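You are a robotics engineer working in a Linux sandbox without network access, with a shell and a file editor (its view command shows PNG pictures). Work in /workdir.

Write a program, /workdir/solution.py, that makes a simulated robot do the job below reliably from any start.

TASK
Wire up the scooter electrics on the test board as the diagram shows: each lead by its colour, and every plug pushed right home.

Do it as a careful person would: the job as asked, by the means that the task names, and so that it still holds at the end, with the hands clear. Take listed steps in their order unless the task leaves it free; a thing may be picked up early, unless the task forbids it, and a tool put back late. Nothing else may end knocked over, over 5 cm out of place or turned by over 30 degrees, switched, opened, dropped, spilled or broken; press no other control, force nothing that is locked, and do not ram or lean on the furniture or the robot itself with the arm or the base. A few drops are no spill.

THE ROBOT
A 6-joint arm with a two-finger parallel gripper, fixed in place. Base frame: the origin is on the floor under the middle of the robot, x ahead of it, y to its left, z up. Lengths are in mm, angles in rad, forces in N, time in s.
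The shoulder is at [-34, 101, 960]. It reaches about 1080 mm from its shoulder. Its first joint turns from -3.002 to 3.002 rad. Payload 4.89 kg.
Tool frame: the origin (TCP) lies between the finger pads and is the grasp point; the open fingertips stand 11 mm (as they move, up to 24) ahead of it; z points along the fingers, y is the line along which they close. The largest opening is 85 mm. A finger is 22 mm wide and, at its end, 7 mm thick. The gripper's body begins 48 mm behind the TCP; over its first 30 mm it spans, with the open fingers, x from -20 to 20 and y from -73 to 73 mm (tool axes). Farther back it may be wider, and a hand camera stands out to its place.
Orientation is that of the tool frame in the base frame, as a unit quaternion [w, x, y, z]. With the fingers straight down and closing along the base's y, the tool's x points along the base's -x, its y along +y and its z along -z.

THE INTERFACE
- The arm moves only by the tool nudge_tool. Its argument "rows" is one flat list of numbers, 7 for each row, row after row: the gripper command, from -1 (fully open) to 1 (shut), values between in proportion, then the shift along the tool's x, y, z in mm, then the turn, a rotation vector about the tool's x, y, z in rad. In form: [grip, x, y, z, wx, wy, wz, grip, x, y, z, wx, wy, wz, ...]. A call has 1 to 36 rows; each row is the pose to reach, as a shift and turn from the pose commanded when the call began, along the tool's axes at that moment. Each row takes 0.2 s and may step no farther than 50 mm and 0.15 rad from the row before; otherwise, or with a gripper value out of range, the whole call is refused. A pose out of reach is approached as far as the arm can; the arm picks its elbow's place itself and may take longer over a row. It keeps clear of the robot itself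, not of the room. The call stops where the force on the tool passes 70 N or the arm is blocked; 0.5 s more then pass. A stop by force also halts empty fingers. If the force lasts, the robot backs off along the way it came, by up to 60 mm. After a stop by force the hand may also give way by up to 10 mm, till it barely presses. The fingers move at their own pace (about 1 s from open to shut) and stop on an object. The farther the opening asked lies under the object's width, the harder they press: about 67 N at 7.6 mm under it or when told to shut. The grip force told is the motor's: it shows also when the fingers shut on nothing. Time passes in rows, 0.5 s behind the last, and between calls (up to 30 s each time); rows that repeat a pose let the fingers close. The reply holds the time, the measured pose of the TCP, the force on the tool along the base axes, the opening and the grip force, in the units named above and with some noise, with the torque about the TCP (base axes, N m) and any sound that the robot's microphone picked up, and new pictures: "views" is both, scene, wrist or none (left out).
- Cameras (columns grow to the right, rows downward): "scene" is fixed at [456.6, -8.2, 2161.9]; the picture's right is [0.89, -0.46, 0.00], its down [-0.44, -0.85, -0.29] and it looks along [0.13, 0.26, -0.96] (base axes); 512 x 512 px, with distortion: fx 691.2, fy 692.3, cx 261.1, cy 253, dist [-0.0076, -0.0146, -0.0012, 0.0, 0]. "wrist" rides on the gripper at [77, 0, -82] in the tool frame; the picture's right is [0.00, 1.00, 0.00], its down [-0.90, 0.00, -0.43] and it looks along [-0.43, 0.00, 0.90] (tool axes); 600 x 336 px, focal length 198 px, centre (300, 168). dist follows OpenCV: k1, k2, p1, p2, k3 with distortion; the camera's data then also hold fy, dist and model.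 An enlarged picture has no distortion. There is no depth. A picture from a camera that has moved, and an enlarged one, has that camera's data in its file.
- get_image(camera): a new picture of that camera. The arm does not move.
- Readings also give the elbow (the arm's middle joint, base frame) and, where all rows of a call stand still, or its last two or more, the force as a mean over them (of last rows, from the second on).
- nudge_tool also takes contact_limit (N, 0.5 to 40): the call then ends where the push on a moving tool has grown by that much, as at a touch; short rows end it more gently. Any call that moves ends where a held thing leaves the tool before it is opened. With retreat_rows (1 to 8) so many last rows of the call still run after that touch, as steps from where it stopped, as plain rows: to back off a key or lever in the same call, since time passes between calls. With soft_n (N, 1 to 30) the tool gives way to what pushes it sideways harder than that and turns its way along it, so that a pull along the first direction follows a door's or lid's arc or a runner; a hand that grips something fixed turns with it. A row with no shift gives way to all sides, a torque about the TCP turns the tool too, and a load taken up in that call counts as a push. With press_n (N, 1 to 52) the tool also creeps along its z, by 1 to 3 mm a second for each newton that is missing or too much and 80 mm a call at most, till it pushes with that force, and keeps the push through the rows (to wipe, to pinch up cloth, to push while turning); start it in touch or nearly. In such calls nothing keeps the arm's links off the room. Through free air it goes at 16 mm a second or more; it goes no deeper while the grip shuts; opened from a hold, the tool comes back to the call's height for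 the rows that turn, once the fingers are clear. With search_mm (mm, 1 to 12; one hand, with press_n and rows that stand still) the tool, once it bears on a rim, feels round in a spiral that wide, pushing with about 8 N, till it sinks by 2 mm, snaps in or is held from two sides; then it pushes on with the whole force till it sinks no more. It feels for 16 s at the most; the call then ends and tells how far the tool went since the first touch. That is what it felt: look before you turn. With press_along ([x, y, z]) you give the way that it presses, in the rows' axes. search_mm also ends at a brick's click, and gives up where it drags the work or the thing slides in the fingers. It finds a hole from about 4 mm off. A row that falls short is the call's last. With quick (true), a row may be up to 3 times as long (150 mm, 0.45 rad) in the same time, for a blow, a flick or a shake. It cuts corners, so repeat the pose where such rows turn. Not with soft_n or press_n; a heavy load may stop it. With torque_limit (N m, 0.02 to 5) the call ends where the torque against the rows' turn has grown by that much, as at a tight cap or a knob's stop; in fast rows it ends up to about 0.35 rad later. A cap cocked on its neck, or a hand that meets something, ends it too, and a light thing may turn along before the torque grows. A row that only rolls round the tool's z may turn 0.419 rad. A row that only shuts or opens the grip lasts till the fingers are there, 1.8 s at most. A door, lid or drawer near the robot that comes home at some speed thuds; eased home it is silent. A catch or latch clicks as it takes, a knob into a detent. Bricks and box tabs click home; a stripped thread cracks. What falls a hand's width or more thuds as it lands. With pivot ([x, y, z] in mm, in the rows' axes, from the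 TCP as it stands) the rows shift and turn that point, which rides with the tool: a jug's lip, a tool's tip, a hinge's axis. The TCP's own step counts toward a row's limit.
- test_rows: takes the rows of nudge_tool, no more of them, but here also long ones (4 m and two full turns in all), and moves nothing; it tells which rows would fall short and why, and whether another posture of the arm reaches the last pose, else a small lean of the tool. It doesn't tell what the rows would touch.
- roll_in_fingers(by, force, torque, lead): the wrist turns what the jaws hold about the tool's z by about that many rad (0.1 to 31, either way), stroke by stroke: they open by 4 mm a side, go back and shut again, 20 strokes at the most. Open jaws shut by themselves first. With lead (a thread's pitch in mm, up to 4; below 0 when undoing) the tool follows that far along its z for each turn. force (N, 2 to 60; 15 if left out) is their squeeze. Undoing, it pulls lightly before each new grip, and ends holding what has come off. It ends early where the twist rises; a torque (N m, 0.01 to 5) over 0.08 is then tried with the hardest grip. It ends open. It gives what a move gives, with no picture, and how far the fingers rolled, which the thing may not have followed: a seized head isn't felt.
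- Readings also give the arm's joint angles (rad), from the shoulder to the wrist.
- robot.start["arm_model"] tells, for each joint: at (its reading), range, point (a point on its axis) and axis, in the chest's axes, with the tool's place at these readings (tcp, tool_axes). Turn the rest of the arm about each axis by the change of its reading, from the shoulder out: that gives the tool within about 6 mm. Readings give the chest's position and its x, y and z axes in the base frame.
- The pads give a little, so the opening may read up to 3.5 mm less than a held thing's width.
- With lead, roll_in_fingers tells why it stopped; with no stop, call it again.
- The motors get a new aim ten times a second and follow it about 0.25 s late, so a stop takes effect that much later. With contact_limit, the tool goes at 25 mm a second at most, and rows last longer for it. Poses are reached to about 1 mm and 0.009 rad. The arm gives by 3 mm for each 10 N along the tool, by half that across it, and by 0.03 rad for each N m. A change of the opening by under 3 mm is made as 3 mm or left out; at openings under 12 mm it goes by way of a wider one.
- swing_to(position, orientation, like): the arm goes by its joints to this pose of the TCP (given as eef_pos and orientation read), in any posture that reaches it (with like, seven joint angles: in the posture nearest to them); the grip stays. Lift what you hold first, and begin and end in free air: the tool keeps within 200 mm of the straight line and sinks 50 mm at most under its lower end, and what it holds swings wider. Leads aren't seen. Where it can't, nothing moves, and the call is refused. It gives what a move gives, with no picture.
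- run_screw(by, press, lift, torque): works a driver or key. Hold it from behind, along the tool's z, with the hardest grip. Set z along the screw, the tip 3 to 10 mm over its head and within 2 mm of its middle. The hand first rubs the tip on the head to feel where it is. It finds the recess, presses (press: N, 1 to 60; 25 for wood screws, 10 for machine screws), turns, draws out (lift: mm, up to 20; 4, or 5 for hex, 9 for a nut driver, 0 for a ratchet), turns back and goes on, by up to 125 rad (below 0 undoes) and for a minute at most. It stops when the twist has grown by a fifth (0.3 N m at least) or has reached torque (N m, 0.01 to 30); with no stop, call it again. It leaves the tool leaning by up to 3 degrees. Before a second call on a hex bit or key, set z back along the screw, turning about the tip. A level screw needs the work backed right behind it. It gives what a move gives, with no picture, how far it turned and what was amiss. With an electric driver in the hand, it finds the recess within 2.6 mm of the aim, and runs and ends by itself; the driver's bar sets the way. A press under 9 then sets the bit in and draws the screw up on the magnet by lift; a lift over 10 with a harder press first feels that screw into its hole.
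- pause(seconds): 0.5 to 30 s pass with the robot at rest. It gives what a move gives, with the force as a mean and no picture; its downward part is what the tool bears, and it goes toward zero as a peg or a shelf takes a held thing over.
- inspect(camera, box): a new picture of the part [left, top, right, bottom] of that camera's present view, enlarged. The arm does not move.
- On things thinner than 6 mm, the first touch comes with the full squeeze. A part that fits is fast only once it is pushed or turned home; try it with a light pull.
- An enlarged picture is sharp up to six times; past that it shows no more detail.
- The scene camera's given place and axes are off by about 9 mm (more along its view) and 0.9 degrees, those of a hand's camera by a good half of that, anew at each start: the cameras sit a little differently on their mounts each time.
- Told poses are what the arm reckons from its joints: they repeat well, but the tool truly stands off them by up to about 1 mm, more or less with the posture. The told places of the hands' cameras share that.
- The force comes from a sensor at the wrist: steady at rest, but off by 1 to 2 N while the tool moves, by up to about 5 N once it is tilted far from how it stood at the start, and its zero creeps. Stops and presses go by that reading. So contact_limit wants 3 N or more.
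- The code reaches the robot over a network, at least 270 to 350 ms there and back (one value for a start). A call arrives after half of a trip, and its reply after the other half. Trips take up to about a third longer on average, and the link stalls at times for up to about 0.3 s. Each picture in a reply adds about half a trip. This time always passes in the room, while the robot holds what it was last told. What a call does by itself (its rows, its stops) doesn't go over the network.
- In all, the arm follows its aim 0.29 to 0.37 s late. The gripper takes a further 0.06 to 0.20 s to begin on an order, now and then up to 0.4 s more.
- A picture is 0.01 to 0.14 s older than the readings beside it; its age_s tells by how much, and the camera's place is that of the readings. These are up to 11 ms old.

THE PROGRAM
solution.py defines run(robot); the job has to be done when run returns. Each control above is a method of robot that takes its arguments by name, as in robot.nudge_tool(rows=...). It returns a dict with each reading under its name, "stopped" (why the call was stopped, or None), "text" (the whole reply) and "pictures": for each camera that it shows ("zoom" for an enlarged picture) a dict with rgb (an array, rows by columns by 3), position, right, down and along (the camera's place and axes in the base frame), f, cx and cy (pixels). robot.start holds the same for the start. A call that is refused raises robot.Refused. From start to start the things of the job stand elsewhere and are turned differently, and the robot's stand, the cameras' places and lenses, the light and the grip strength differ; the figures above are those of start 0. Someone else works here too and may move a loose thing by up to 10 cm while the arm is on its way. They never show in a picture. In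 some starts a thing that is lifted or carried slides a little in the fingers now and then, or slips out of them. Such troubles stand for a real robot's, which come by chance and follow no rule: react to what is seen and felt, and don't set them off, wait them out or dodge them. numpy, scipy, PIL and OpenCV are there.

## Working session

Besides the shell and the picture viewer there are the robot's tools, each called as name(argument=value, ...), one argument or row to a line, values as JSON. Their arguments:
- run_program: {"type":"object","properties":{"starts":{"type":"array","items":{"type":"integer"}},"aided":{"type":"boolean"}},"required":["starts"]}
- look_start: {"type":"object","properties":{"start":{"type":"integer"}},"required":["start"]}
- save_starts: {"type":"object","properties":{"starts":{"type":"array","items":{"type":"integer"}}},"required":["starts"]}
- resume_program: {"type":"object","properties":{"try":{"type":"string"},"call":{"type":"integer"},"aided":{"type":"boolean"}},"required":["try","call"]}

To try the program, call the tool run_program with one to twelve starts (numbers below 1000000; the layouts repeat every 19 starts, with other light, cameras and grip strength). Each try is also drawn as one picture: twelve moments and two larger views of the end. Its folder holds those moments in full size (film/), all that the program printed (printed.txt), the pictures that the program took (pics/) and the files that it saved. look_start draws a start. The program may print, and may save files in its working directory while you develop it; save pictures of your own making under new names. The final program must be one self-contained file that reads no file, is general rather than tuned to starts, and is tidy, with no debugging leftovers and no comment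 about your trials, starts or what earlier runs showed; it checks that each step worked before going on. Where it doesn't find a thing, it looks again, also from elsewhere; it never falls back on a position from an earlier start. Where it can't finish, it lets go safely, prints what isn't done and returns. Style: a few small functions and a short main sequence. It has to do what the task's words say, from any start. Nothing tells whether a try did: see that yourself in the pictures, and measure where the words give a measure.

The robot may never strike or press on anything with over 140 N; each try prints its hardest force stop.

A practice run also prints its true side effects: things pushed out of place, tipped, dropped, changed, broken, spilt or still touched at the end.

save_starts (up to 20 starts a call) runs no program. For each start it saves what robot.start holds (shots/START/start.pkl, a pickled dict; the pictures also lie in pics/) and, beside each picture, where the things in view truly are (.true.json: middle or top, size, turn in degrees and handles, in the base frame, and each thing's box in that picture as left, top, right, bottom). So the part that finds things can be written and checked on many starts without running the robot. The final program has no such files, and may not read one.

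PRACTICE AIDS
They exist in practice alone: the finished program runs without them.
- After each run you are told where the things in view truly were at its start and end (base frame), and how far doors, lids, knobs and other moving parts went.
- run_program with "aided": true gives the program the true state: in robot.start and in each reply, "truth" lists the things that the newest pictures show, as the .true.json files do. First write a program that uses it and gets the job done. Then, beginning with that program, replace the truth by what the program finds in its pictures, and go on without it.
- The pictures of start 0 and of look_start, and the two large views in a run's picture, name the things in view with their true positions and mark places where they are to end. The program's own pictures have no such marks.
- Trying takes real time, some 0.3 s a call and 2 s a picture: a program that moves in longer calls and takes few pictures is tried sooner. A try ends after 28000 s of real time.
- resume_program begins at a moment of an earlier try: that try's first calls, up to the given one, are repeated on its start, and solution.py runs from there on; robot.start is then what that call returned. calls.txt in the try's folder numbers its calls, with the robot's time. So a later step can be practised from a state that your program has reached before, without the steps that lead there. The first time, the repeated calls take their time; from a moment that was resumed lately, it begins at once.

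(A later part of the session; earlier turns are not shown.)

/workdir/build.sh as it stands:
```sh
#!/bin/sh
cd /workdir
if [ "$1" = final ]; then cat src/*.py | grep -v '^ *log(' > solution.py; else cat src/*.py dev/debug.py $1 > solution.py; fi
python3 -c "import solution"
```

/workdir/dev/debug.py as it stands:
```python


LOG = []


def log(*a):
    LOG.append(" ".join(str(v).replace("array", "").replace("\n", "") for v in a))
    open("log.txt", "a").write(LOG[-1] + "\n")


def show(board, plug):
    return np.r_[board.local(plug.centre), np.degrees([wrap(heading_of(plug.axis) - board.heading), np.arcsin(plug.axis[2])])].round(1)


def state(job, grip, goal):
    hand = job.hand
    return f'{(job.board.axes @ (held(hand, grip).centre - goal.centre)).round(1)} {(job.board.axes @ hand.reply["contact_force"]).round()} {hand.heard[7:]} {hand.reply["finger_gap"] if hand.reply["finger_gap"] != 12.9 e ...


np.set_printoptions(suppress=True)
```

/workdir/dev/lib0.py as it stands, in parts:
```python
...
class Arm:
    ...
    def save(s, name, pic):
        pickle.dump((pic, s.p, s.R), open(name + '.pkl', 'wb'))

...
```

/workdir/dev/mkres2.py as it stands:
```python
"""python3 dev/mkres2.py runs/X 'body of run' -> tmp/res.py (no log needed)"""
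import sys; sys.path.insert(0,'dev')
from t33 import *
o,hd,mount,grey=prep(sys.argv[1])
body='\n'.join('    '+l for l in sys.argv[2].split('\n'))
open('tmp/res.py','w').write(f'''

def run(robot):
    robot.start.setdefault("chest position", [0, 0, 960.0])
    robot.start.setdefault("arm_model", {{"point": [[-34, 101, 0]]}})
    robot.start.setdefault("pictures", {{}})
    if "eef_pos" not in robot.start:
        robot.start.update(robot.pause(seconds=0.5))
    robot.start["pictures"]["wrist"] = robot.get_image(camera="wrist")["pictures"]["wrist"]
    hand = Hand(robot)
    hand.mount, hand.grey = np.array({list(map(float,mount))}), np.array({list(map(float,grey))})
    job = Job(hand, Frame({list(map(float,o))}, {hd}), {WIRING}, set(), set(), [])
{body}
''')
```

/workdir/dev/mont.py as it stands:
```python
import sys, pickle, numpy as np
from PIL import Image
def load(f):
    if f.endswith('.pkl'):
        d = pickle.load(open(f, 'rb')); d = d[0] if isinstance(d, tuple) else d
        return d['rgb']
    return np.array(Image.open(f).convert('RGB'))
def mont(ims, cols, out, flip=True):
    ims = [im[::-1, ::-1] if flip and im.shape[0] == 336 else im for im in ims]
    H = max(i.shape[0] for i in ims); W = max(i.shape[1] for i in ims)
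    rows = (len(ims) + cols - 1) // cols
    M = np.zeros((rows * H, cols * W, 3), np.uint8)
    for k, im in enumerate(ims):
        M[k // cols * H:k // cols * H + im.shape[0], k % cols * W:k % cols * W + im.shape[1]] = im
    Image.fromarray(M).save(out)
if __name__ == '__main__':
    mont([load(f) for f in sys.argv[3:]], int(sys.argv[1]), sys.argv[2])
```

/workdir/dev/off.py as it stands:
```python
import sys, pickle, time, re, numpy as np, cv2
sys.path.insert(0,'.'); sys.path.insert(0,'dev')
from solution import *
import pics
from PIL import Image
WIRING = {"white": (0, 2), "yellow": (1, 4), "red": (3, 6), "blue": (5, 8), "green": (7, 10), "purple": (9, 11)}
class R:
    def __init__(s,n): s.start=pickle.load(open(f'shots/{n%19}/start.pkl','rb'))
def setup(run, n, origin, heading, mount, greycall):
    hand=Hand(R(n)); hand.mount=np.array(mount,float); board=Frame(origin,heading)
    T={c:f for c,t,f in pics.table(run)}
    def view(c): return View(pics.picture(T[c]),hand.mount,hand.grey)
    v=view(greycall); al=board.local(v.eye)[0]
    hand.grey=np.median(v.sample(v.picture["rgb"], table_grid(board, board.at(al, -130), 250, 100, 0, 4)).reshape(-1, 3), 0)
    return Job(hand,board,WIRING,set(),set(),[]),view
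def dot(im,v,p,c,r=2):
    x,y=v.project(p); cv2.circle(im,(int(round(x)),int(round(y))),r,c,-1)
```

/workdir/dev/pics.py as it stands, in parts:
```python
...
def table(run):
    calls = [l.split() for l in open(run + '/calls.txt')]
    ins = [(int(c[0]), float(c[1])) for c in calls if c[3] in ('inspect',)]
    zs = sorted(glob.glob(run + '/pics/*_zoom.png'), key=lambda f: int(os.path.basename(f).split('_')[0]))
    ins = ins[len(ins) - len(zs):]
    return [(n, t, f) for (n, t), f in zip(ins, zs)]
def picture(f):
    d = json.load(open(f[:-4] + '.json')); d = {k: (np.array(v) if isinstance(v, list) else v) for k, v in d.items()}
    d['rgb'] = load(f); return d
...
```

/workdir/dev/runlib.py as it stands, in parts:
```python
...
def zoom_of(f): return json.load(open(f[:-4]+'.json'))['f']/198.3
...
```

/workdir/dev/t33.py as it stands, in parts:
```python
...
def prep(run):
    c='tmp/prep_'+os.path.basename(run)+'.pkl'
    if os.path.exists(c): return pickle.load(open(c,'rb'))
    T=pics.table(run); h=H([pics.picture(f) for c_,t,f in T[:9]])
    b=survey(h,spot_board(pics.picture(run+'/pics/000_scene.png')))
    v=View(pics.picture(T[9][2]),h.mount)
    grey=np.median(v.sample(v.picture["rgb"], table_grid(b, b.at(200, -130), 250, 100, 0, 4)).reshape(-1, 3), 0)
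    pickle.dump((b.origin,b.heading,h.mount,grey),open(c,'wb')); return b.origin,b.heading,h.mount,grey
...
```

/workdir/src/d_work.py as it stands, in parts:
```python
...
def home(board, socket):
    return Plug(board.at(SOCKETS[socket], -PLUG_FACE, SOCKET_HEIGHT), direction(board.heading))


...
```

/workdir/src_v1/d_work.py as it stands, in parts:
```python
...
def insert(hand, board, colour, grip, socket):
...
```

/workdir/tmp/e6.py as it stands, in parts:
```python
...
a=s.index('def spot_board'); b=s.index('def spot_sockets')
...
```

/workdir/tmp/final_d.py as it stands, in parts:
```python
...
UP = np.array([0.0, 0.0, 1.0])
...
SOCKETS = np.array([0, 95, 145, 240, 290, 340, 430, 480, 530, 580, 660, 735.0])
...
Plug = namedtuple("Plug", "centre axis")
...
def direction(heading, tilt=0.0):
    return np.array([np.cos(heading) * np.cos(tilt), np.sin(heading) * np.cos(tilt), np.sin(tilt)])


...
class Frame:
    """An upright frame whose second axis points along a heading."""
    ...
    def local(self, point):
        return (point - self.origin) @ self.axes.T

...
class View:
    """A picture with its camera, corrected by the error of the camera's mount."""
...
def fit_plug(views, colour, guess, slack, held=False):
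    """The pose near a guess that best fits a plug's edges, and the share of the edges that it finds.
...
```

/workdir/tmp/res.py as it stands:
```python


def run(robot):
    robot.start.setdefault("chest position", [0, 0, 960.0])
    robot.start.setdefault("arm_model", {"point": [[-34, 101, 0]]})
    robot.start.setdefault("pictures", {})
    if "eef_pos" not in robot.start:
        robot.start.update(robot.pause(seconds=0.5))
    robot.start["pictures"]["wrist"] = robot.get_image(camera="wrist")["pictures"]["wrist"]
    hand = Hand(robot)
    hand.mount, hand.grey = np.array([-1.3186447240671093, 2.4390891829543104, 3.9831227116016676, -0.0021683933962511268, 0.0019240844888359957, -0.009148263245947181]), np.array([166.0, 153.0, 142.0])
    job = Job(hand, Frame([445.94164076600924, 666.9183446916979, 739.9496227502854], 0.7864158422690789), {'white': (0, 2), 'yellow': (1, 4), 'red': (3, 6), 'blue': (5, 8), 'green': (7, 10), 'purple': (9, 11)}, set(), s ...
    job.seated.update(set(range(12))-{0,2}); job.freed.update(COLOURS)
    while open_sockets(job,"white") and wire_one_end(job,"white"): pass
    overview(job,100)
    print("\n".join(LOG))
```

run_program(
  starts=[123502,234502,345504,456104,567911,789108,890106,901130,12907,23760,34519,678907],
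)

```text
start 123502: the program ran to its end; ended at 658 s after 296 calls; force stops 0; side effects: none; picture: runs/036_start123502/film.png
truly, at the start (base frame, mm): yellow lead middle [446.0, 381.0, 743.0]; yellow plug middle [423.0, 477.0, 746.0], turned -8.0 degrees; yellow plug middle [494.0, 467.0, 746.0], turned -8.0 degrees; red lead middle [540.0, 371.0, 743.0]; red plug middle [577.0, 463.0, 746.0], turned -43.0 degrees; red plug middle [629.0, 414.0, 746.0], turned -43.0 degrees; white lead middle [623.0, 234.0, 743.0]; white plug middle [652.0, 329.0, 746.0], turned -38.0 degrees; white plug middle [708.0, 285.0, 746.0], turned -38.0 degrees; purple lead middle [703.0, 142.0, 743.0]; purple plug middle [746.0, 230.0, 746.0], turned -47.0 degrees; purple plug middle [795.0, 177.0, 746.0], turned -47.0 degrees; blue lead middle [796.0, 68.0, 743.0]; blue plug middle [827.0, 161.0, 746.0], turned -39.0 degrees; blue plug middle [883.0, 116.0, 746.0], turned -39.0 degrees; green lead middle [910.0, -40.0, 743.0]
truly, at the end (base frame, mm): yellow lead middle [591.0, 395.0, 766.0]; yellow plug middle [575.0, 518.0, 782.0], turned -45.0 degrees; yellow plug middle [712.0, 380.0, 782.0], turned -45.0 degrees; red lead middle [690.0, 294.0, 764.0]; red plug middle [677.0, 415.0, 782.0], turned -45.0 degrees; red plug middle [812.0, 281.0, 782.0], turned -45.0 degrees; white lead middle [499.0, 474.0, 764.0]; white plug middle [507.0, 585.0, 782.0], turned -45.0 degrees; white plug middle [610.0, 483.0, 782.0], turned -45.0 degrees; purple lead middle [914.0, 60.0, 766.0]; purple plug middle [917.0, 174.0, 781.0], turned -45.0 degrees; purple plug middle [1027.0, 65.0, 782.0], turned -44.0 degrees; blue lead middle [760.0, 223.0,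 767.0]; blue plug middle [748.0, 345.0, 782.0], turned -44.0 degrees; blue plug middle [882.0, 211.0, 782.0], turned -45.0 degrees; green lead middle [853.0, 126.0, 767.0]
All leads are plugged in.

start 234502: the program ran to its end; ended at 624 s after 290 calls; force stops 0; side effects: none; picture: runs/036_start234502/film.png
truly, at the start (base frame, mm): yellow lead middle [416.0, 409.0, 743.0]; yellow plug middle [430.0, 506.0, 746.0], turned -29.0 degrees; yellow plug middle [492.0, 471.0, 746.0], turned -29.0 degrees; red lead middle [523.0, 375.0, 743.0]; red plug middle [564.0, 465.0, 746.0], turned -46.0 degrees; red plug middle [614.0, 413.0, 746.0], turned -46.0 degrees; white lead middle [611.0, 260.0, 743.0]; white plug middle [659.0, 346.0, 746.0], turned -50.0 degrees; white plug middle [705.0, 291.0, 746.0], turned -50.0 degrees; purple lead middle [715.0, 166.0, 743.0]; purple plug middle [750.0, 258.0, 746.0], turned -42.0 degrees; purple plug middle [803.0, 210.0, 746.0], turned -42.0 degrees; blue lead middle [651.0, 114.0, 742.0]; blue plug middle [724.0, 179.0, 747.0], turned -69.0 degrees; blue plug middle [749.0, 113.0, 746.0], turned -69.0 degrees; green lead middle [874.0, 12.0, 743.0]
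truly, at the end (base frame, mm): yellow lead middle [590.0, 395.0, 766.0]; yellow plug middle [575.0, 518.0, 782.0], turned -45.0 degrees; yellow plug middle [712.0, 380.0, 782.0], turned -46.0 degrees; red lead middle [690.0, 294.0, 764.0]; red plug middle [677.0, 416.0, 782.0], turned -45.0 degrees; red plug middle [811.0, 281.0, 782.0], turned -45.0 degrees; white lead middle [499.0, 474.0, 764.0]; white plug middle [507.0, 585.0, 781.0], turned -45.0 degrees; white plug middle [610.0, 483.0, 782.0], turned -45.0 degrees; purple lead middle [914.0, 61.0, 765.0]; purple plug middle [918.0, 175.0, 782.0], turned -44.0 degrees; purple plug middle [1027.0, 66.0, 782.0], turned -45.0 degrees; blue lead middle [760.0, 223.0, 766.0]; blue plug middle [748.0, 345.0, 782.0], turned -44.0 degrees; blue plug middle [882.0, 211.0, 782.0], turned -45.0 degrees; green lead middle [854.0, 126.0, 766.0]
All leads are plugged in.

start 345504: the program ran to its end; ended at 630 s after 292 calls; force stops 0; side effects: none; picture: runs/036_start345504/film.png
truly, at the start (base frame, mm): yellow lead middle [403.0, 422.0, 743.0]; yellow plug middle [440.0, 513.0, 746.0], turned -44.0 degrees; yellow plug middle [492.0, 463.0, 746.0], turned -44.0 degrees; red lead middle [456.0, 337.0, 743.0]; red plug middle [521.0, 411.0, 746.0], turned -62.0 degrees; red plug middle [554.0, 348.0, 746.0], turned -62.0 degrees; white lead middle [557.0, 278.0, 743.0]; white plug middle [637.0, 336.0, 746.0], turned -75.0 degrees; white plug middle [655.0, 267.0, 746.0], turned -75.0 degrees; purple lead middle [759.0, 147.0, 743.0]; purple plug middle [752.0, 245.0, 746.0], turned -17.0 degrees; purple plug middle [821.0, 223.0, 746.0], turned -17.0 degrees; blue lead middle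 [639.0, 113.0, 742.0]; blue plug middle [704.0, 187.0, 746.0], turned -62.0 degrees; blue plug middle [737.0, 124.0, 747.0], turned -63.0 degrees; green lead middle [854.0, 10.0, 743.0]
truly, at the end (base frame, mm): yellow lead middle [591.0, 395.0, 767.0]; yellow plug middle [575.0, 518.0, 782.0], turned -45.0 degrees; yellow plug middle [712.0, 380.0, 782.0], turned -45.0 degrees; red lead middle [690.0, 294.0, 765.0]; red plug middle [677.0, 416.0, 782.0], turned -45.0 degrees; red plug middle [811.0, 281.0, 782.0], turned -46.0 degrees; white lead middle [499.0, 474.0, 764.0]; white plug middle [507.0, 585.0, 782.0], turned -45.0 degrees; white plug middle [610.0, 483.0, 782.0], turned -45.0 degrees; purple lead middle [914.0, 61.0, 767.0]; purple plug middle [918.0, 175.0, 782.0], turned -45.0 degrees; purple plug middle [1027.0, 65.0, 782.0], turned -44.0 degrees; blue lead middle [759.0, 224.0, 768.0]; blue plug middle [748.0, 345.0, 782.0], turned -44.0 degrees; blue plug middle [882.0, 211.0, 782.0], turned -45.0 degrees; green lead middle [854.0, 126.0, 767.0]
All leads are plugged in.

start 456104: the program ran to its end; ended at 629 s after 285 calls; force stops 0; side effects: none; picture: runs/036_start456104/film.png
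truly, at the start (base frame, mm): yellow lead middle [359.0, 606.0, 743.0]; yellow plug middle [399.0, 696.0, 746.0], turned -45.0 degrees; yellow plug middle [450.0, 645.0, 746.0], turned -45.0 degrees; red lead middle [510.0, 311.0, 741.0]; red plug middle [510.0, 410.0, 746.0], turned -22.0 degrees; red plug middle [577.0, 384.0, 747.0], turned -22.0 degrees; white lead middle [593.0, 367.0, 743.0]; white plug middle [604.0, 465.0, 746.0], turned -28.0 degrees; white plug middle [668.0, 431.0, 746.0], turned -28.0 degrees; purple lead middle [671.0, 306.0, 743.0]; purple plug middle [734.0, 382.0, 746.0], turned -61.0 degrees; purple plug middle [769.0, 319.0, 746.0], turned -61.0 degrees; blue lead middle [762.0, 169.0, 743.0]; blue plug middle [804.0, 255.0, 746.0], turned -44.0 degrees; blue plug middle [856.0, 204.0, 746.0], turned -44.0 degrees; green lead middle [741.0, 76.0, 741.0]
truly, at the end (base frame, mm): yellow lead middle [555.0, 501.0, 767.0]; yellow plug middle [539.0, 624.0, 782.0], turned -45.0 degrees; yellow plug middle [677.0, 487.0, 782.0], turned -45.0 degrees; red lead middle [655.0, 400.0, 764.0]; red plug middle [642.0, 522.0, 782.0], turned -45.0 degrees; red plug middle [776.0, 387.0, 782.0], turned -45.0 degrees; white lead middle [464.0, 580.0, 765.0]; white plug middle [472.0, 691.0, 782.0], turned -45.0 degrees; white plug middle [575.0, 589.0, 782.0], turned -45.0 degrees; purple lead middle [878.0, 168.0, 766.0]; purple plug middle [882.0, 281.0, 782.0], turned -45.0 degrees; purple plug middle [992.0, 172.0, 782.0], turned -45.0 degrees; blue lead middle [724.0, 331.0, 767.0]; blue plug middle [713.0, 451.0, 782.0], turned -44.0 degrees; blue plug middle [847.0, 317.0, 782.0], turned -45.0 degrees; green lead middle [818.0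, 233.0, 767.0]
All leads are plugged in.

start 567911: the program ran to its end; ended at 1011 s after 463 calls; force stops 0; side effects: none; picture: runs/036_start567911/film.png
truly, at the start (base frame, mm): yellow lead middle [347.0, 301.0, 743.0]; yellow plug middle [406.0, 380.0, 746.0], turned -58.0 degrees; yellow plug middle [444.0, 319.0, 746.0], turned -58.0 degrees; red lead middle [513.0, 255.0, 743.0]; red plug middle [533.0, 352.0, 746.0], turned -33.0 degrees; red plug middle [593.0, 313.0, 746.0], turned -33.0 degrees; white lead middle [571.0, 175.0, 743.0]; white plug middle [631.0, 253.0, 746.0], turned -59.0 degrees; white plug middle [669.0, 192.0, 746.0], turned -59.0 degrees; purple lead middle [686.0, 51.0, 743.0]; purple plug middle [708.0, 146.0, 746.0], turned -35.0 degrees; purple plug middle [768.0, 105.0, 746.0], turned -35.0 degrees; blue lead middle [782.0, -51.0, 743.0]; blue plug middle [808.0, 44.0, 746.0], turned -36.0 degrees; blue plug middle [866.0, 1.0, 746.0], turned -36.0 degrees; green lead middle [866.0, -129.0, 743.0]
truly, at the end (base frame, mm): yellow lead middle [555.0, 289.0, 767.0]; yellow plug middle [539.0, 412.0, 782.0], turned -45.0 degrees; yellow plug middle [677.0, 274.0, 782.0], turned -45.0 degrees; red lead middle [655.0, 188.0, 764.0]; red plug middle [642.0, 310.0, 782.0], turned -45.0 degrees; red plug middle [776.0, 175.0, 782.0], turned -46.0 degrees; white lead middle [464.0, 368.0, 765.0]; white plug middle [472.0, 479.0, 782.0], turned -45.0 degrees; white plug middle [575.0, 377.0, 782.0], turned -45.0 degrees; purple lead middle [878.0, -44.0, 766.0]; purple plug middle [882.0, 69.0, 782.0], turned -44.0 degrees; purple plug middle [992.0, -40.0, 782.0], turned -45.0 degrees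; blue lead middle [725.0, 118.0, 765.0]; blue plug middle [713.0, 239.0, 782.0], turned -44.0 degrees; blue plug middle [847.0, 105.0, 782.0], turned -45.0 degrees; green lead middle [820.0, 19.0, 766.0]
Setback with the green lead: the plug was not heard to snap in.
Setback with the green lead: the plug was not heard to snap in.
Setback with the green lead: the plug was not heard to snap in.
Setback with the green lead: the plug was not heard to snap in.
All leads are plugged in.

start 789108: the program ran to its end; ended at 880 s after 407 calls; force stops 0; side effects: none; picture: runs/036_start789108/film.png
truly, at the start (base frame, mm): yellow lead middle [344.0, 398.0, 741.0]; yellow plug middle [383.0, 488.0, 746.0], turned -44.0 degrees; yellow plug middle [434.0, 438.0, 746.0], turned -44.0 degrees; red lead middle [425.0, 446.0, 743.0]; red plug middle [462.0, 541.0, 746.0], turned -62.0 degrees; red plug middle [495.0, 478.0, 746.0], turned -62.0 degrees; white lead middle [492.0, 375.0, 743.0]; white plug middle [566.0, 440.0, 746.0], turned -70.0 degrees; white plug middle [591.0, 373.0, 746.0], turned -70.0 degrees; purple lead middle [630.0, 226.0, 744.0]; purple plug middle [661.0, 320.0, 746.0], turned -40.0 degrees; purple plug middle [717.0, 274.0, 747.0], turned -40.0 degrees; blue lead middle [682.0, 181.0, 743.0]; blue plug middle [754.0, 249.0, 746.0], turned -67.0 degrees; blue plug middle [781.0, 182.0, 746.0], turned -68.0 degrees; green lead middle [853.0, -8.0, 743.0]
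truly, at the end (base frame, mm): yellow lead middle [520.0, 466.0, 764.0]; yellow plug middle [504.0, 589.0, 782.0], turned -45.0 degrees; yellow plug middle [642.0, 451.0, 782.0], turned -46.0 degrees; red lead middle [628.0, 363.0, 760.0]; red plug middle [606.0, 486.0, 782.0], turned -45.0 degrees; red plug middle [741.0, 352.0, 782.0], turned -45.0 degrees; white lead middle [427.0, 547.0, 769.0]; white plug middle [539.0, 554.0, 782.0], turned 105.0 degrees; white plug middle [437.0, 656.0, 782.0], turned 134.0 degrees; purple lead middle [842.0, 133.0, 765.0]; purple plug middle [847.0, 246.0, 782.0], turned -45.0 degrees; purple plug middle [956.0, 136.0, 782.0], turned -45.0 degrees; blue lead middle [690.0, 294.0, 765.0]; blue plug middle [677.0, 415.0, 782.0], turned -44.0 degrees; blue plug middle [811.0, 281.0, 782.0], turned -45.0 degrees; green lead middle [783.0, 197.0, 766.0]
Setback with the white lead: it slipped out of the fingers.
All leads are plugged in.

start 890106: the program ran to its end; ended at 612 s after 291 calls; force stops 0; side effects: none; picture: runs/036_start890106/film.png
truly, at the start (base frame, mm): yellow lead middle [328.0, 513.0, 743.0]; yellow plug middle [369.0, 603.0, 746.0], turned -46.0 degrees; yellow plug middle [418.0, 550.0, 747.0], turned -45.0 degrees; red lead middle [418.0, 527.0, 743.0]; red plug middle [499.0, 583.0, 746.0], turned -77.0 degrees; red plug middle [516.0, 513.0, 746.0], turned -77.0 degrees; white lead middle [544.0, 363.0, 743.0]; white plug middle [575.0, 457.0, 746.0], turned -39.0 degrees; white plug middle [630.0, 411.0, 746.0], turned -39.0 degrees; purple lead middle [660.0, 314.0, 743.0]; purple plug middle [730.0, 383.0, 746.0], turned -67.0 degrees; purple plug middle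 [758.0, 317.0, 746.0], turned -67.0 degrees; blue lead middle [714.0, 119.0, 742.0]; blue plug middle [687.0, 213.0, 747.0], turned 2.0 degrees; blue plug middle [721.0, 206.0, 747.0], turned 17.0 degrees; green lead middle [801.0, 96.0, 743.0]
truly, at the end (base frame, mm): yellow lead middle [555.0, 501.0, 766.0]; yellow plug middle [539.0, 624.0, 782.0], turned -45.0 degrees; yellow plug middle [677.0, 486.0, 782.0], turned -45.0 degrees; red lead middle [654.0, 401.0, 763.0]; red plug middle [642.0, 522.0, 782.0], turned -45.0 degrees; red plug middle [776.0, 387.0, 782.0], turned -45.0 degrees; white lead middle [464.0, 580.0, 764.0]; white plug middle [472.0, 691.0, 782.0], turned -45.0 degrees; white plug middle [574.0, 589.0, 782.0], turned -45.0 degrees; purple lead middle [878.0, 167.0, 766.0]; purple plug middle [882.0, 281.0, 782.0], turned -44.0 degrees; purple plug middle [991.0, 171.0, 782.0], turned -45.0 degrees; blue lead middle [725.0, 330.0, 765.0]; blue plug middle [713.0, 451.0, 782.0], turned -44.0 degrees; blue plug middle [847.0, 317.0, 781.0], turned -45.0 degrees; green lead middle [818.0, 232.0, 767.0]
All leads are plugged in.

start 901130: the program ran to its end; ended at 660 s after 296 calls; force stops 0; side effects: none; picture: runs/036_start901130/film.png
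truly, at the start (base frame, mm): yellow lead middle [349.0, 476.0, 743.0]; yellow plug middle [352.0, 574.0, 746.0], turned -24.0 degrees; yellow plug middle [418.0, 545.0, 746.0], turned -24.0 degrees; red lead middle [442.0, 342.0, 743.0]; red plug middle [468.0, 438.0, 746.0], turned -37.0 degrees; red plug middle [525.0, 395.0, 746.0], turned -37.0 degrees; white lead middle [523.0, 299.0, 743.0]; white plug middle [579.0, 380.0, 746.0], turned -56.0 degrees; white plug middle [619.0, 320.0, 746.0], turned -56.0 degrees; purple lead middle [658.0, 233.0, 743.0]; purple plug middle [712.0, 315.0, 746.0], turned -55.0 degrees; purple plug middle [754.0, 256.0, 746.0], turned -55.0 degrees; blue lead middle [778.0, 96.0, 743.0]; blue plug middle [818.0, 185.0, 746.0], turned -45.0 degrees; blue plug middle [869.0, 134.0, 746.0], turned -45.0 degrees; green lead middle [823.0, -51.0, 743.0]
truly, at the end (base frame, mm): yellow lead middle [555.0, 430.0, 766.0]; yellow plug middle [539.0, 553.0, 782.0], turned -45.0 degrees; yellow plug middle [677.0, 416.0, 782.0], turned -45.0 degrees; red lead middle [655.0, 329.0, 764.0]; red plug middle [642.0, 451.0, 782.0], turned -45.0 degrees; red plug middle [776.0, 317.0, 782.0], turned -46.0 degrees; white lead middle [463.0, 510.0, 765.0]; white plug middle [472.0, 621.0, 782.0], turned -45.0 degrees; white plug middle [574.0, 518.0, 782.0], turned -45.0 degrees; purple lead middle [878.0, 97.0, 765.0]; purple plug middle [882.0, 211.0, 782.0], turned -45.0 degrees; purple plug middle [992.0, 101.0, 781.0], turned -44.0 degrees; blue lead middle [725.0, 259.0, 768.0]; blue plug middle [713.0, 380.0, 782.0], turned -45.0 degrees; blue plug middle [847.0, 246.0, 782.0], turned -45.0 degrees; green lead middle [819.0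, 162.0, 766.0]
All leads are plugged in.

start 12907: the program ran to its end; ended at 613 s after 288 calls; force stops 0; side effects: none; picture: runs/036_start12907/film.png
truly, at the start (base frame, mm): yellow lead middle [285.0, 536.0, 743.0]; yellow plug middle [332.0, 623.0, 746.0], turned -50.0 degrees; yellow plug middle [378.0, 568.0, 746.0], turned -50.0 degrees; red lead middle [364.0, 319.0, 742.0]; red plug middle [416.0, 403.0, 746.0], turned -54.0 degrees; red plug middle [459.0, 345.0, 746.0], turned -54.0 degrees; white lead middle [473.0, 368.0, 743.0]; white plug middle [522.0, 453.0, 746.0], turned -51.0 degrees; white plug middle [567.0, 397.0, 746.0], turned -51.0 degrees; purple lead middle [543.0, 214.0, 743.0]; purple plug middle [559.0, 311.0, 746.0], turned -31.0 degrees; purple plug middle [621.0, 274.0, 746.0], turned -31.0 degrees; blue lead middle [514.0, 158.0, 743.0]; blue plug middle [556.0, 248.0, 747.0], turned -45.0 degrees; blue plug middle [605.0, 195.0, 746.0], turned -46.0 degrees; green lead middle [688.0, 142.0, 743.0]
truly, at the end (base frame, mm): yellow lead middle [449.0, 465.0, 766.0]; yellow plug middle [433.0, 589.0, 782.0], turned -45.0 degrees; yellow plug middle [571.0, 451.0, 782.0], turned -46.0 degrees; red lead middle [549.0, 364.0, 764.0]; red plug middle [536.0, 486.0, 782.0], turned -45.0 degrees; red plug middle [670.0, 352.0, 782.0], turned -45.0 degrees; white lead middle [357.0, 545.0, 765.0]; white plug middle [366.0, 656.0, 782.0], turned -45.0 degrees; white plug middle [468.0, 554.0, 782.0], turned -45.0 degrees; purple lead middle [772.0, 132.0, 765.0]; purple plug middle [776.0, 246.0, 781.0], turned -45.0 degrees; purple plug middle [886.0, 136.0, 782.0], turned -45.0 degrees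; blue lead middle [619.0, 294.0, 766.0]; blue plug middle [607.0, 415.0, 782.0], turned -44.0 degrees; blue plug middle [741.0, 281.0, 782.0], turned -45.0 degrees; green lead middle [712.0, 198.0, 766.0]
All leads are plugged in.

start 23760: the program ran to its end; ended at 660 s after 297 calls; force stops 0; side effects: none; picture: runs/036_start23760/film.png
truly, at the start (base frame, mm): yellow lead middle [157.0, 441.0, 743.0]; yellow plug middle [176.0, 538.0, 746.0], turned -33.0 degrees; yellow plug middle [236.0, 499.0, 746.0], turned -33.0 degrees; red lead middle [284.0, 274.0, 743.0]; red plug middle [352.0, 346.0, 746.0], turned -65.0 degrees; red plug middle [382.0, 281.0, 746.0], turned -65.0 degrees; white lead middle [378.0, 305.0, 743.0]; white plug middle [423.0, 394.0, 746.0], turned -48.0 degrees; white plug middle [471.0, 340.0, 746.0], turned -48.0 degrees; purple lead middle [488.0, 187.0, 743.0]; purple plug middle [501.0, 284.0, 746.0], turned -29.0 degrees; purple plug middle [564.0, 249.0, 746.0], turned -29.0 degrees; blue lead middle [497.0, 94.0, 743.0]; blue plug middle [575.0, 153.0, 746.0], turned -74.0 degrees; blue plug middle [595.0, 84.0, 746.0], turned -74.0 degrees; green lead middle [726.0, -84.0, 743.0]
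truly, at the end (base frame, mm): yellow lead middle [378.0, 395.0, 766.0]; yellow plug middle [362.0, 518.0, 782.0], turned -45.0 degrees; yellow plug middle [500.0, 380.0, 782.0], turned -46.0 degrees; red lead middle [478.0, 294.0, 763.0]; red plug middle [465.0, 416.0, 782.0], turned -45.0 degrees; red plug middle [599.0, 281.0, 781.0], turned -46.0 degrees; white lead middle [287.0, 474.0, 765.0]; white plug middle [295.0, 585.0, 782.0], turned -45.0 degrees; white plug middle [398.0, 483.0, 782.0], turned -45.0 degrees; purple lead middle [701.0, 62.0, 765.0]; purple plug middle [705.0, 175.0, 782.0], turned -45.0 degrees; purple plug middle [815.0, 66.0, 782.0], turned -45.0 degrees; blue lead middle [548.0, 224.0, 766.0]; blue plug middle [536.0, 345.0, 782.0], turned -45.0 degrees; blue plug middle [670.0, 211.0, 782.0], turned -45.0 degrees; green lead middle [642.0, 127.0, 766.0]
Looking again: the board is not in view.
All leads are plugged in.

start 34519: the program ran to its end; ended at 774 s after 358 calls; force stops 0; side effects: none; picture: runs/036_start34519/film.png
truly, at the start (base frame, mm): yellow lead middle [295.0, 447.0, 743.0]; yellow plug middle [340.0, 534.0, 746.0], turned -48.0 degrees; yellow plug middle [388.0, 481.0, 746.0], turned -48.0 degrees; red lead middle [371.0, 279.0, 743.0]; red plug middle [384.0, 377.0, 746.0], turned -29.0 degrees; red plug middle [447.0, 341.0, 746.0], turned -29.0 degrees; white lead middle [478.0, 175.0, 743.0]; white plug middle [524.0, 262.0, 746.0], turned -49.0 degrees; white plug middle [571.0, 208.0, 746.0], turned -49.0 degrees; purple lead middle [606.0, 149.0, 743.0]; purple plug middle [648.0, 238.0, 746.0], turned -47.0 degrees; purple plug middle [698.0, 186.0, 746.0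], turned -47.0 degrees; blue lead middle [696.0, -7.0, 743.0]; blue plug middle [707.0, 91.0, 746.0], turned -28.0 degrees; blue plug middle [771.0, 57.0, 746.0], turned -28.0 degrees; green lead middle [776.0, -67.0, 743.0]
truly, at the end (base frame, mm): yellow lead middle [485.0, 359.0, 766.0]; yellow plug middle [468.0, 483.0, 782.0], turned -45.0 degrees; yellow plug middle [606.0, 345.0, 782.0], turned -45.0 degrees; red lead middle [584.0, 258.0, 765.0]; red plug middle [571.0, 380.0, 782.0], turned -45.0 degrees; red plug middle [705.0, 246.0, 782.0], turned -45.0 degrees; white lead middle [391.0, 461.0, 787.0]; white plug middle [401.0, 550.0, 782.0], turned -48.0 degrees; white plug middle [503.0, 447.0, 782.0], turned -50.0 degrees; purple lead middle [807.0, 26.0, 766.0]; purple plug middle [811.0, 140.0, 782.0], turned -45.0 degrees; purple plug middle [921.0, 30.0, 782.0], turned -45.0 degrees; blue lead middle [654.0, 188.0, 768.0]; blue plug middle [642.0, 310.0, 782.0], turned -45.0 degrees; blue plug middle [776.0, 175.0, 782.0], turned -45.0 degrees; green lead middle [748.0, 91.0, 767.0]
Setback with the white lead: the plug is not where it was seen.
Setback with the white lead: the cord is out of the hand's reach.
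All leads are plugged in.

start 678907: the program ran to its end; ended at 636 s after 293 calls; force stops 0; side effects: none; picture: runs/036_start678907/film.png
truly, at the start (base frame, mm): yellow lead middle [323.0, 419.0, 741.0]; yellow plug middle [348.0, 515.0, 746.0], turned -36.0 degrees; yellow plug middle [406.0, 472.0, 746.0], turned -36.0 degrees; red lead middle [448.0, 415.0, 743.0]; red plug middle [512.0, 491.0, 746.0], turned -62.0 degrees; red plug middle [546.0, 427.0, 746.0], turned -62.0 degrees; white lead middle [608.0, 300.0, 743.0]; white plug middle [630.0, 397.0, 746.0], turned -34.0 degrees; white plug middle [689.0, 356.0, 746.0], turned -34.0 degrees; purple lead middle [663.0, 209.0, 743.0]; purple plug middle [723.0, 286.0, 746.0], turned -59.0 degrees; purple plug middle [760.0, 225.0, 746.0], turned -59.0 degrees; blue lead middle [721.0, 54.0, 743.0]; blue plug middle [740.0, 151.0, 746.0], turned -32.0 degrees; blue plug middle [801.0, 112.0, 746.0], turned -32.0 degrees; green lead middle [841.0, -11.0, 743.0]
truly, at the end (base frame, mm): yellow lead middle [555.0, 430.0, 766.0]; yellow plug middle [539.0, 553.0, 782.0], turned -45.0 degrees; yellow plug middle [677.0, 416.0, 782.0], turned -46.0 degrees; red lead middle [655.0, 329.0, 764.0]; red plug middle [642.0, 451.0, 782.0], turned -45.0 degrees; red plug middle [776.0, 317.0, 782.0], turned -45.0 degrees; white lead middle [464.0, 509.0, 764.0]; white plug middle [472.0, 621.0, 782.0], turned -45.0 degrees; white plug middle [574.0, 518.0, 782.0], turned -45.0 degrees; purple lead middle [878.0, 97.0, 767.0]; purple plug middle [882.0, 211.0, 782.0], turned -45.0 degrees; purple plug middle [992.0, 101.0, 782.0], turned -45.0 degrees; blue lead middle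 [725.0, 259.0, 766.0]; blue plug middle [713.0, 380.0, 782.0], turned -44.0 degrees; blue plug middle [847.0, 246.0, 782.0], turned -45.0 degrees; green lead middle [819.0, 162.0, 766.0]
All leads are plugged in.
```

```bash
cd /workdir && python3 - <<'E'
import sys,json; sys.path.insert(0,'dev')
import pics, cv2, numpy as np
from mont import load
from PIL import Image
rows=[]
for r in (123502, 234502, 345504, 456104, 567911, 789108, 890106, 901130, 12907, 23760, 34519, 678907):
    T=pics.table(f'runs/036_start{r}')
    z=[(n,f) for n,t,f in T if abs(json.load(open(f[:-4]+'.json'))['f']/198.3-4)<0.08]
    row=np.hstack([load(f)[::-1,::-1][55:175,245:355] for n,f in z[-12:]]).copy()
    cv2.putText(row,str(r),(2,112),0,0.5,(0,255,255),2); rows.append(row)
    if r==567911: print(' '.join(f"{n}:{json.load(open(f[:-4]+'.json'))['f']/198.3:.1f}" for n,t,f in T if 130<n<400))
Image.fromarray(np.vstack(rows)).save('tmp/m.png')
E
```

```text
132:1.5 134:1.5 136:2.5 138:2.8 143:3.8 154:4.0 164:1.5 166:2.5 168:2.8 173:3.8 183:4.0 193:1.5 195:2.5 197:2.5 207:1.5 209:2.5 211:2.8 216:3.8 226:4.0 236:1.5 238:2.5 240:2.8 245:3.8 253:1.5 255:2.5 257:2.8 262:3.8 273:4.0 275:1.5 277:1.5 279:2.5 281:2.5 291:1.5 293:2.5 295:2.8 300:3.8 308:1.5 310:2.5 312:2.8 317:3.8 325:1.5 327:1.5 329:2.5 331:2.5 341:1.5 343:2.5 345:2.8 350:3.8 357:1.5 359:2.5 361:2.8 366:3.8 374:4.0 376:4.0 378:4.0 380:4.0 382:4.0 384:4.0 386:4.0 388:4.0 390:4.0 392:4.0 394:4.0 396:4.0 398:1.5
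```

View /workdir/tmp/m.png

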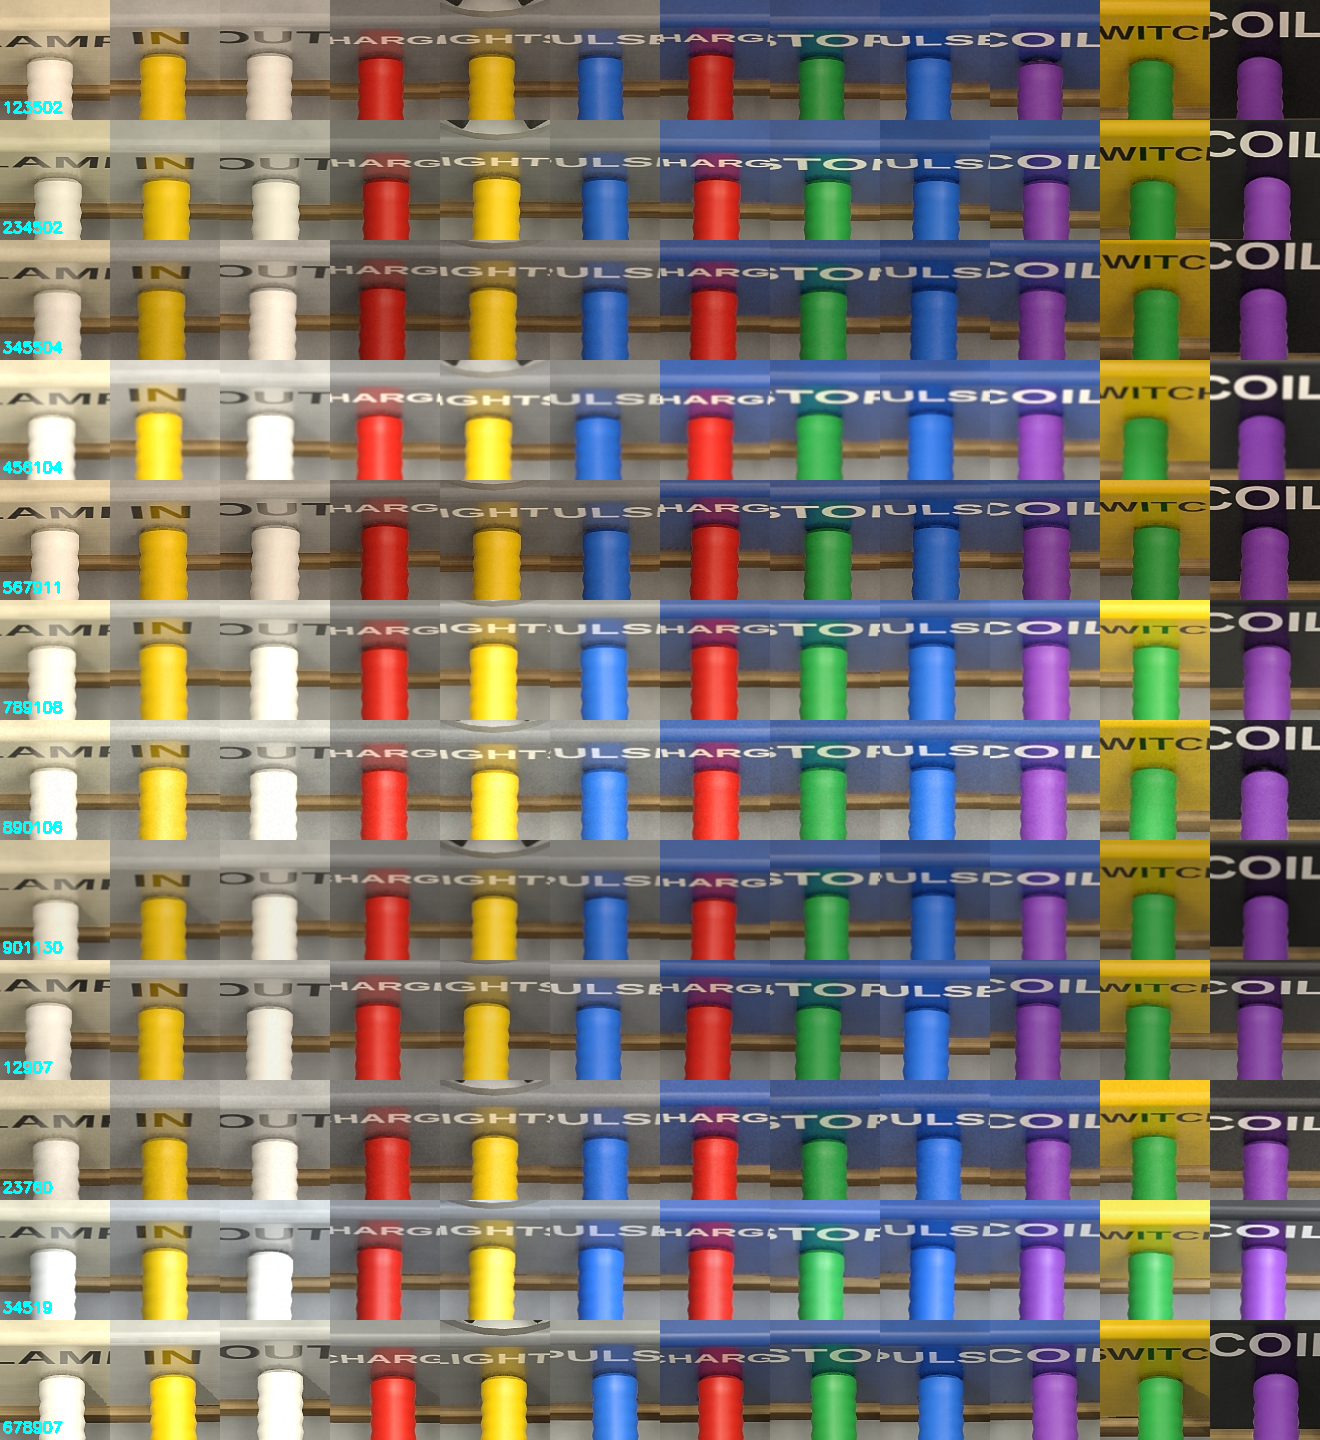

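```bash
cd /workdir && cat > tmp/g.py <<'E'
import sys; sys.path.insert(0,'dev')
from t33 import *
run='runs/036_start567911'
o,hd,mount,grey=prep(run); b=Frame(o,hd); T=pics.table(run)
np.set_printoptions(precision=1,suppress=True)
print(mount[:3],' '.join(f"{n}:{zoom_of(f):.1f}" for n,t,f in T if n>396))
ims=[]
for c,t,f in T:
    z=zoom_of(f)
    if z>3.7:
        v=View(pics.picture(f),mount,grey); s=np.abs(SOCKETS-b.local(v.eye)[0]).argmin(); col=next(k for k,e in WIRING.items() if s in e); goal=home(b,s)
        if z>3.9:
            dr=Plug(goal.centre-5*goal.axis-2.5*UP,direction(hd,0.13))
            p,sh=max((fit_plug([v],col,g,[1,4,0.3,0.1,0.05]) for g in (goal,dr)),key=lambda x:x[1]); g=goal
        else:
            g=Plug(goal.centre-22*goal.axis,goal.axis)
            p,sh=max((fit_plug([v],col,Plug(g.centre,direction(hd,tilt)),[3,2.5,0.8,0.015,0.15],held=True) for tilt in (0,-.25,.25)),key=lambda x:x[1])
        if col=='green' or z>3.9 and c<400 and abs(((p.centre-g.centre)@b.axes.T)[1])>1:
            print(c,'socket' if z>3.9 else 'hand',s,(p.centre-g.centre)@b.axes.T,round(np.degrees(np.arcsin(p.axis[2])),1),round(sh,2))
            im=v.picture['rgb'][::-1,::-1][:300,225:375].copy(); cv2.putText(im,f'{c}',(2,16),0,0.6,(0,255,255),2); ims.append(im)
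while len(ims)%9: ims.append(0*ims[0])
Image.fromarray(np.vstack([np.hstack(ims[k:k+9]) for k in range(0,len(ims),9)])).save('tmp/m.png')
E
python3 tmp/g.py
```

```text
[-5.6  1.1  7.3] 398:1.5 400:1.5 402:1.5 404:1.5 406:1.5 408:4.0 418:1.5 420:2.5 422:2.8 427:3.8 439:4.0 441:4.0 443:4.0 445:4.0 447:4.0 449:4.0 451:4.0 453:4.0 455:4.0 457:4.0 459:4.0 461:4.0 463:1.5
143 hand 7 [1.4 0.5 0.1] -0.5 1.0
154 socket 7 [ 0.1 -1.5 -0.1] 1.1 1.0
173 hand 7 [ 0.5  0.  -0.4] -1.4 1.0
183 socket 7 [ 0.1 -1.7 -0.1] 1.3 1.0
216 hand 7 [ 1.4 -0.7 -0.2] -1.1 1.0
226 socket 7 [ 0.1 -1.7 -0.1] 1.0 1.0
245 hand 10 [ 1.  -1.8 -0.4] -1.7 0.96
262 hand 7 [ 1.   1.2 -0.2] -0.8 1.0
273 socket 7 [ 0.3 -1.3 -0.1] 0.4 1.0
388 socket 7 [ 0.2 -1.8 -0.1] 0.3 1.0
394 socket 10 [ 0.4  0.1 -0.1] 1.2 0.62
408 socket 7 [ 0.3 -1.5 -0.1] 0.8 1.0
427 hand 7 [ 1.   0.1 -0.4] -1.4 1.0
453 socket 7 [ 0.2  0.2 -0.1] 0.3 1.0
459 socket 10 [ 0.2  0.  -0.1] 2.1 0.65
```

View /workdir/tmp/m.png

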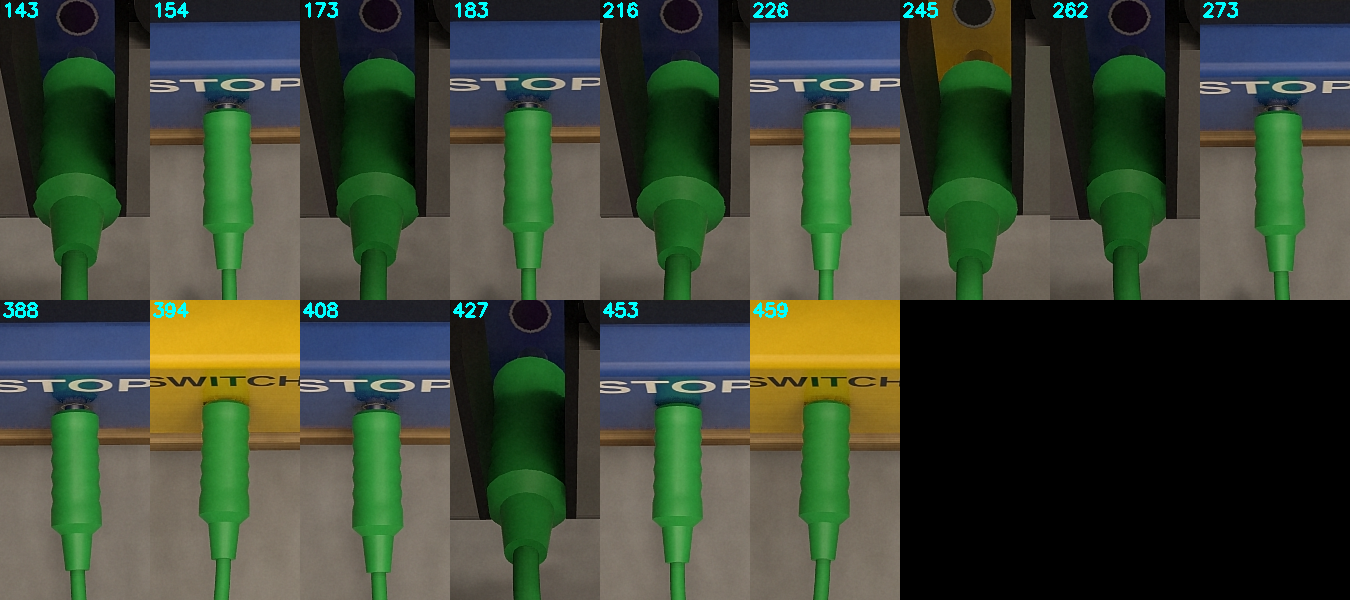

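```bash
cd /workdir && grep -l "shoulder push\|def press_home\|def nudge_home\|by its shoulder\|its shoulder" runs/*/solution.py tmp/*.py 2>/dev/null | tail -3; f=$(grep -l "its shoulder\|def press_home" runs/*/solution.py | tail -1); grep -n -B3 -A22 "its shoulder" $f | cut -c1-130 | head -50; cat > dev/t34.py <<'E'
import sys; sys.path.insert(0,'dev')
from t33 import *
def one(run):
    T=pics.table(run)
    if len(T)<60 or 'All leads' not in open(run+'/printed.txt').read(): return []
    o,hd,mount,grey=prep(run); b=Frame(o,hd); out=[]
    for c,t,f in T[-13:-1]:
        v=View(pics.picture(f),mount,grey); s=np.abs(SOCKETS-b.local(v.eye)[0]).argmin(); col=next(k for k,e in WIRING.items() if s in e); goal=home(b,s)
        dr=Plug(goal.centre-5*goal.axis-2.5*UP,direction(hd,0.13))
        p,sh=max((fit_plug([v],col,g,[1,4,0.3,0.1,0.05]) for g in (goal,dr)),key=lambda x:x[1])
        out.append((os.path.basename(run),int(s),round(float((p.centre-goal.centre)@goal.axis),2),round(float(sh),2)))
    return out
with Pool(2) as P: A=sum(P.map(one,sorted(glob.glob('runs/03[0256]_*')+glob.glob('runs/025_*'))),[])
d=np.array([a[2] for a in A]); print(len(d),np.percentile(d,[0,0.5,2,10,50,90,100]).round(2)); print(sorted(A,key=lambda a:a[2])[:8])
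E
python3 dev/t34.py
```

```text
runs/020_start28/solution.py
runs/021_start11/solution.py
runs/022_start11/solution.py
811-
812-
813-def press_in_place(job, colour, socket):
814:    """Looks at a socket, and pushes a plug that stands out of it home by its shoulder; True if one is home."""
815-    hand, goal = job.hand, home(job.board, socket)
816-    for pushes_left in (2, 1, 0):
817-        plug = plug_at(job, colour, socket)
818-        if plug is None:
819-            return False
820-        short = (goal.centre - plug.centre) @ goal.axis
821-        if short < PLUG_PLAY:
822-            return True
823-        if pushes_left:
824-            neck = Plug(plug.centre - (PLUG_FACE + FINGER_HALF_WIDTH) * goal.axis, goal.axis)
825-            come_down(hand, grip_pose(neck, lean_for(job, neck, socket) or LEAN), AJAR)
826-            hand.grip(FORK)
827-            hand.heard = ""
828-            push_home(hand, goal.axis, short + 2)
829-            let_go(job)
830-    raise Failed("the plug does not go right home")
831-
832-
833-def plug_in(job, colour, views, plug, socket):
834-    """Takes a loose plug and pushes it home in a socket."""
835-    hand, way = job.hand, direction(job.board.heading)
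836-    first_grip = pick(job, plug, socket)multiprocessing.pool.RemoteTraceback: 
"""
Traceback (most recent call last):
  File "/workdir/dev/t34.py", line 6, in one
    o,hd,mount,grey=prep(run); b=Frame(o,hd); out=[]
                    ~~~~^^^^^
  File "/workdir/dev/t33.py", line 15, in prep
    b=survey(h,spot_board(pics.picture(run+'/pics/000_scene.png')))
               ~~~~~~~~~~^^^^^^^^^^^^^^^^^^^^^^^^^^^^^^^^^^^^^^^^^
  File "/workdir/solution.py", line 275, in spot_board
    raise Failed("the board is not in view")
solution.Failed: the board is not in view
"""

The above exception was the direct cause of the following exception:

Traceback (most recent call last):
  File "/workdir/dev/t34.py", line 13, in <module>
    with Pool(2) as P: A=sum(P.map(one,sorted(glob.glob('runs/03[0256]_*')+glob.glob('runs/025_*'))),[])
                             ~~~~~^^^^^^^^^^^^^^^^^^^^^^^^^^^^^^^^^^^^^^^^^^^^^^^^^^^^^^^^^^^^^^^^^^
solution.Failed: the board is not in view
```

```bash
cd /workdir && sed -i "s/if len(T)<60 or/if '23760' in run or len(T)<60 or/" dev/t34.py && python3 dev/t34.py 2>&1 | tail -3; grep -n "FORK" runs/022_start11/solution.py | head -2; for r in runs/020_start28 runs/021_start11 runs/022_start11; do echo == $r; grep -h -A7 "^ socket" $r/log.txt | grep -v "stop stopped" | head -12 | cut -c1-90; done; grep -h "push" runs/03[15]_*/log.txt | awk '{k=$2" "($4=="snap"?"snap":"no"); c[k]++} END{for(k in c) print k, c[k]}' | sort; python3 dev/mkres2.py runs/036_start567911 'goal=home(job.board,7); hand.gap=SHUT
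for force in (28,40,52):
    hand.move(hand.shifted(((6 if force==28 else 2) + GIVE * force + 1) * goal.axis), step=1.5, limit=force if force <= 40 else None)
    print(force, job.board.local(hand.position).round(1), (job.board.axes @ hand.reply["contact_force"]).round(), hand.reply["gripper_force"], hand.heard)
    hand.ease_off(goal.axis); print("   ", job.board.local(hand.position).round(1))' && ./build.sh tmp/res.py; sed -n 143,154p runs/036_start567911/calls.txt | tr '\n' ';'
```

```text
600 [-1.21 -0.69 -0.4  -0.09  0.23  0.58  1.8 ]
[('032_start44472', 11, -1.21, 1.0), ('036_start123502', 9, -1.04, 1.0), ('025_start404', 8, -0.99, 1.0), ('032_start111067', 11, -0.69, 1.0), ('036_start890106', 11, -0.68, 1.0), ('032_start33353', 11, -0.64, 1.0), ('030_start75001', 9, -0.61, 1.0), ('025_start219', 7, -0.48, 1.0)]
40:OPEN, AJAR, NARROW, FORK, SHUT = 85.0, 25.0, 17.0, 7.0, 0.0
826:            hand.grip(FORK)
== runs/020_start28
 socket 7 [-0.2 -4.5 -0.1] [0.5 3.3] 0.79
  down [0.7 0.2 0. ]
fork [0.1 0.6 0. ] [-1.6  1.1 -0.8] [-0.08 -0.07  0.  ] 7.6 
level [0.2 1.7 3.5] [0.5 1.1 0.3] [-0.    0.04  0.01] 7.6 
push 16 [0.2 1.8 3.7] [ 0.4 -0.1 -0.4] [-0.06  0.02 -0.01] 7.6 
push 20 [0.3 2.  3.1] [ 0.7 -0.1 -0.7] [-0.16  0.06  0.  ] 7.6 
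--
 socket 7 [ 0.5 -4.4 -0.1] [2.5 3.8] 0.71
== runs/021_start11
== runs/022_start11
28 no 7
28 snap 128
40 no 5
40 snap 2
52 no 3
52 snap 2
143 320.3 s inspect;144 322.0 s nudge_tool;145 324.3 s nudge_tool;146 327.5 s nudge_tool;147 330.6 s nudge_tool;148 332.3 s nudge_tool;149 335.7 s nudge_tool;150 337.7 s nudge_tool;151 340.0 s nudge_tool;152 341.7 s nudge_tool;153 343.3 s nudge_tool;154 343.6 s inspect;
```

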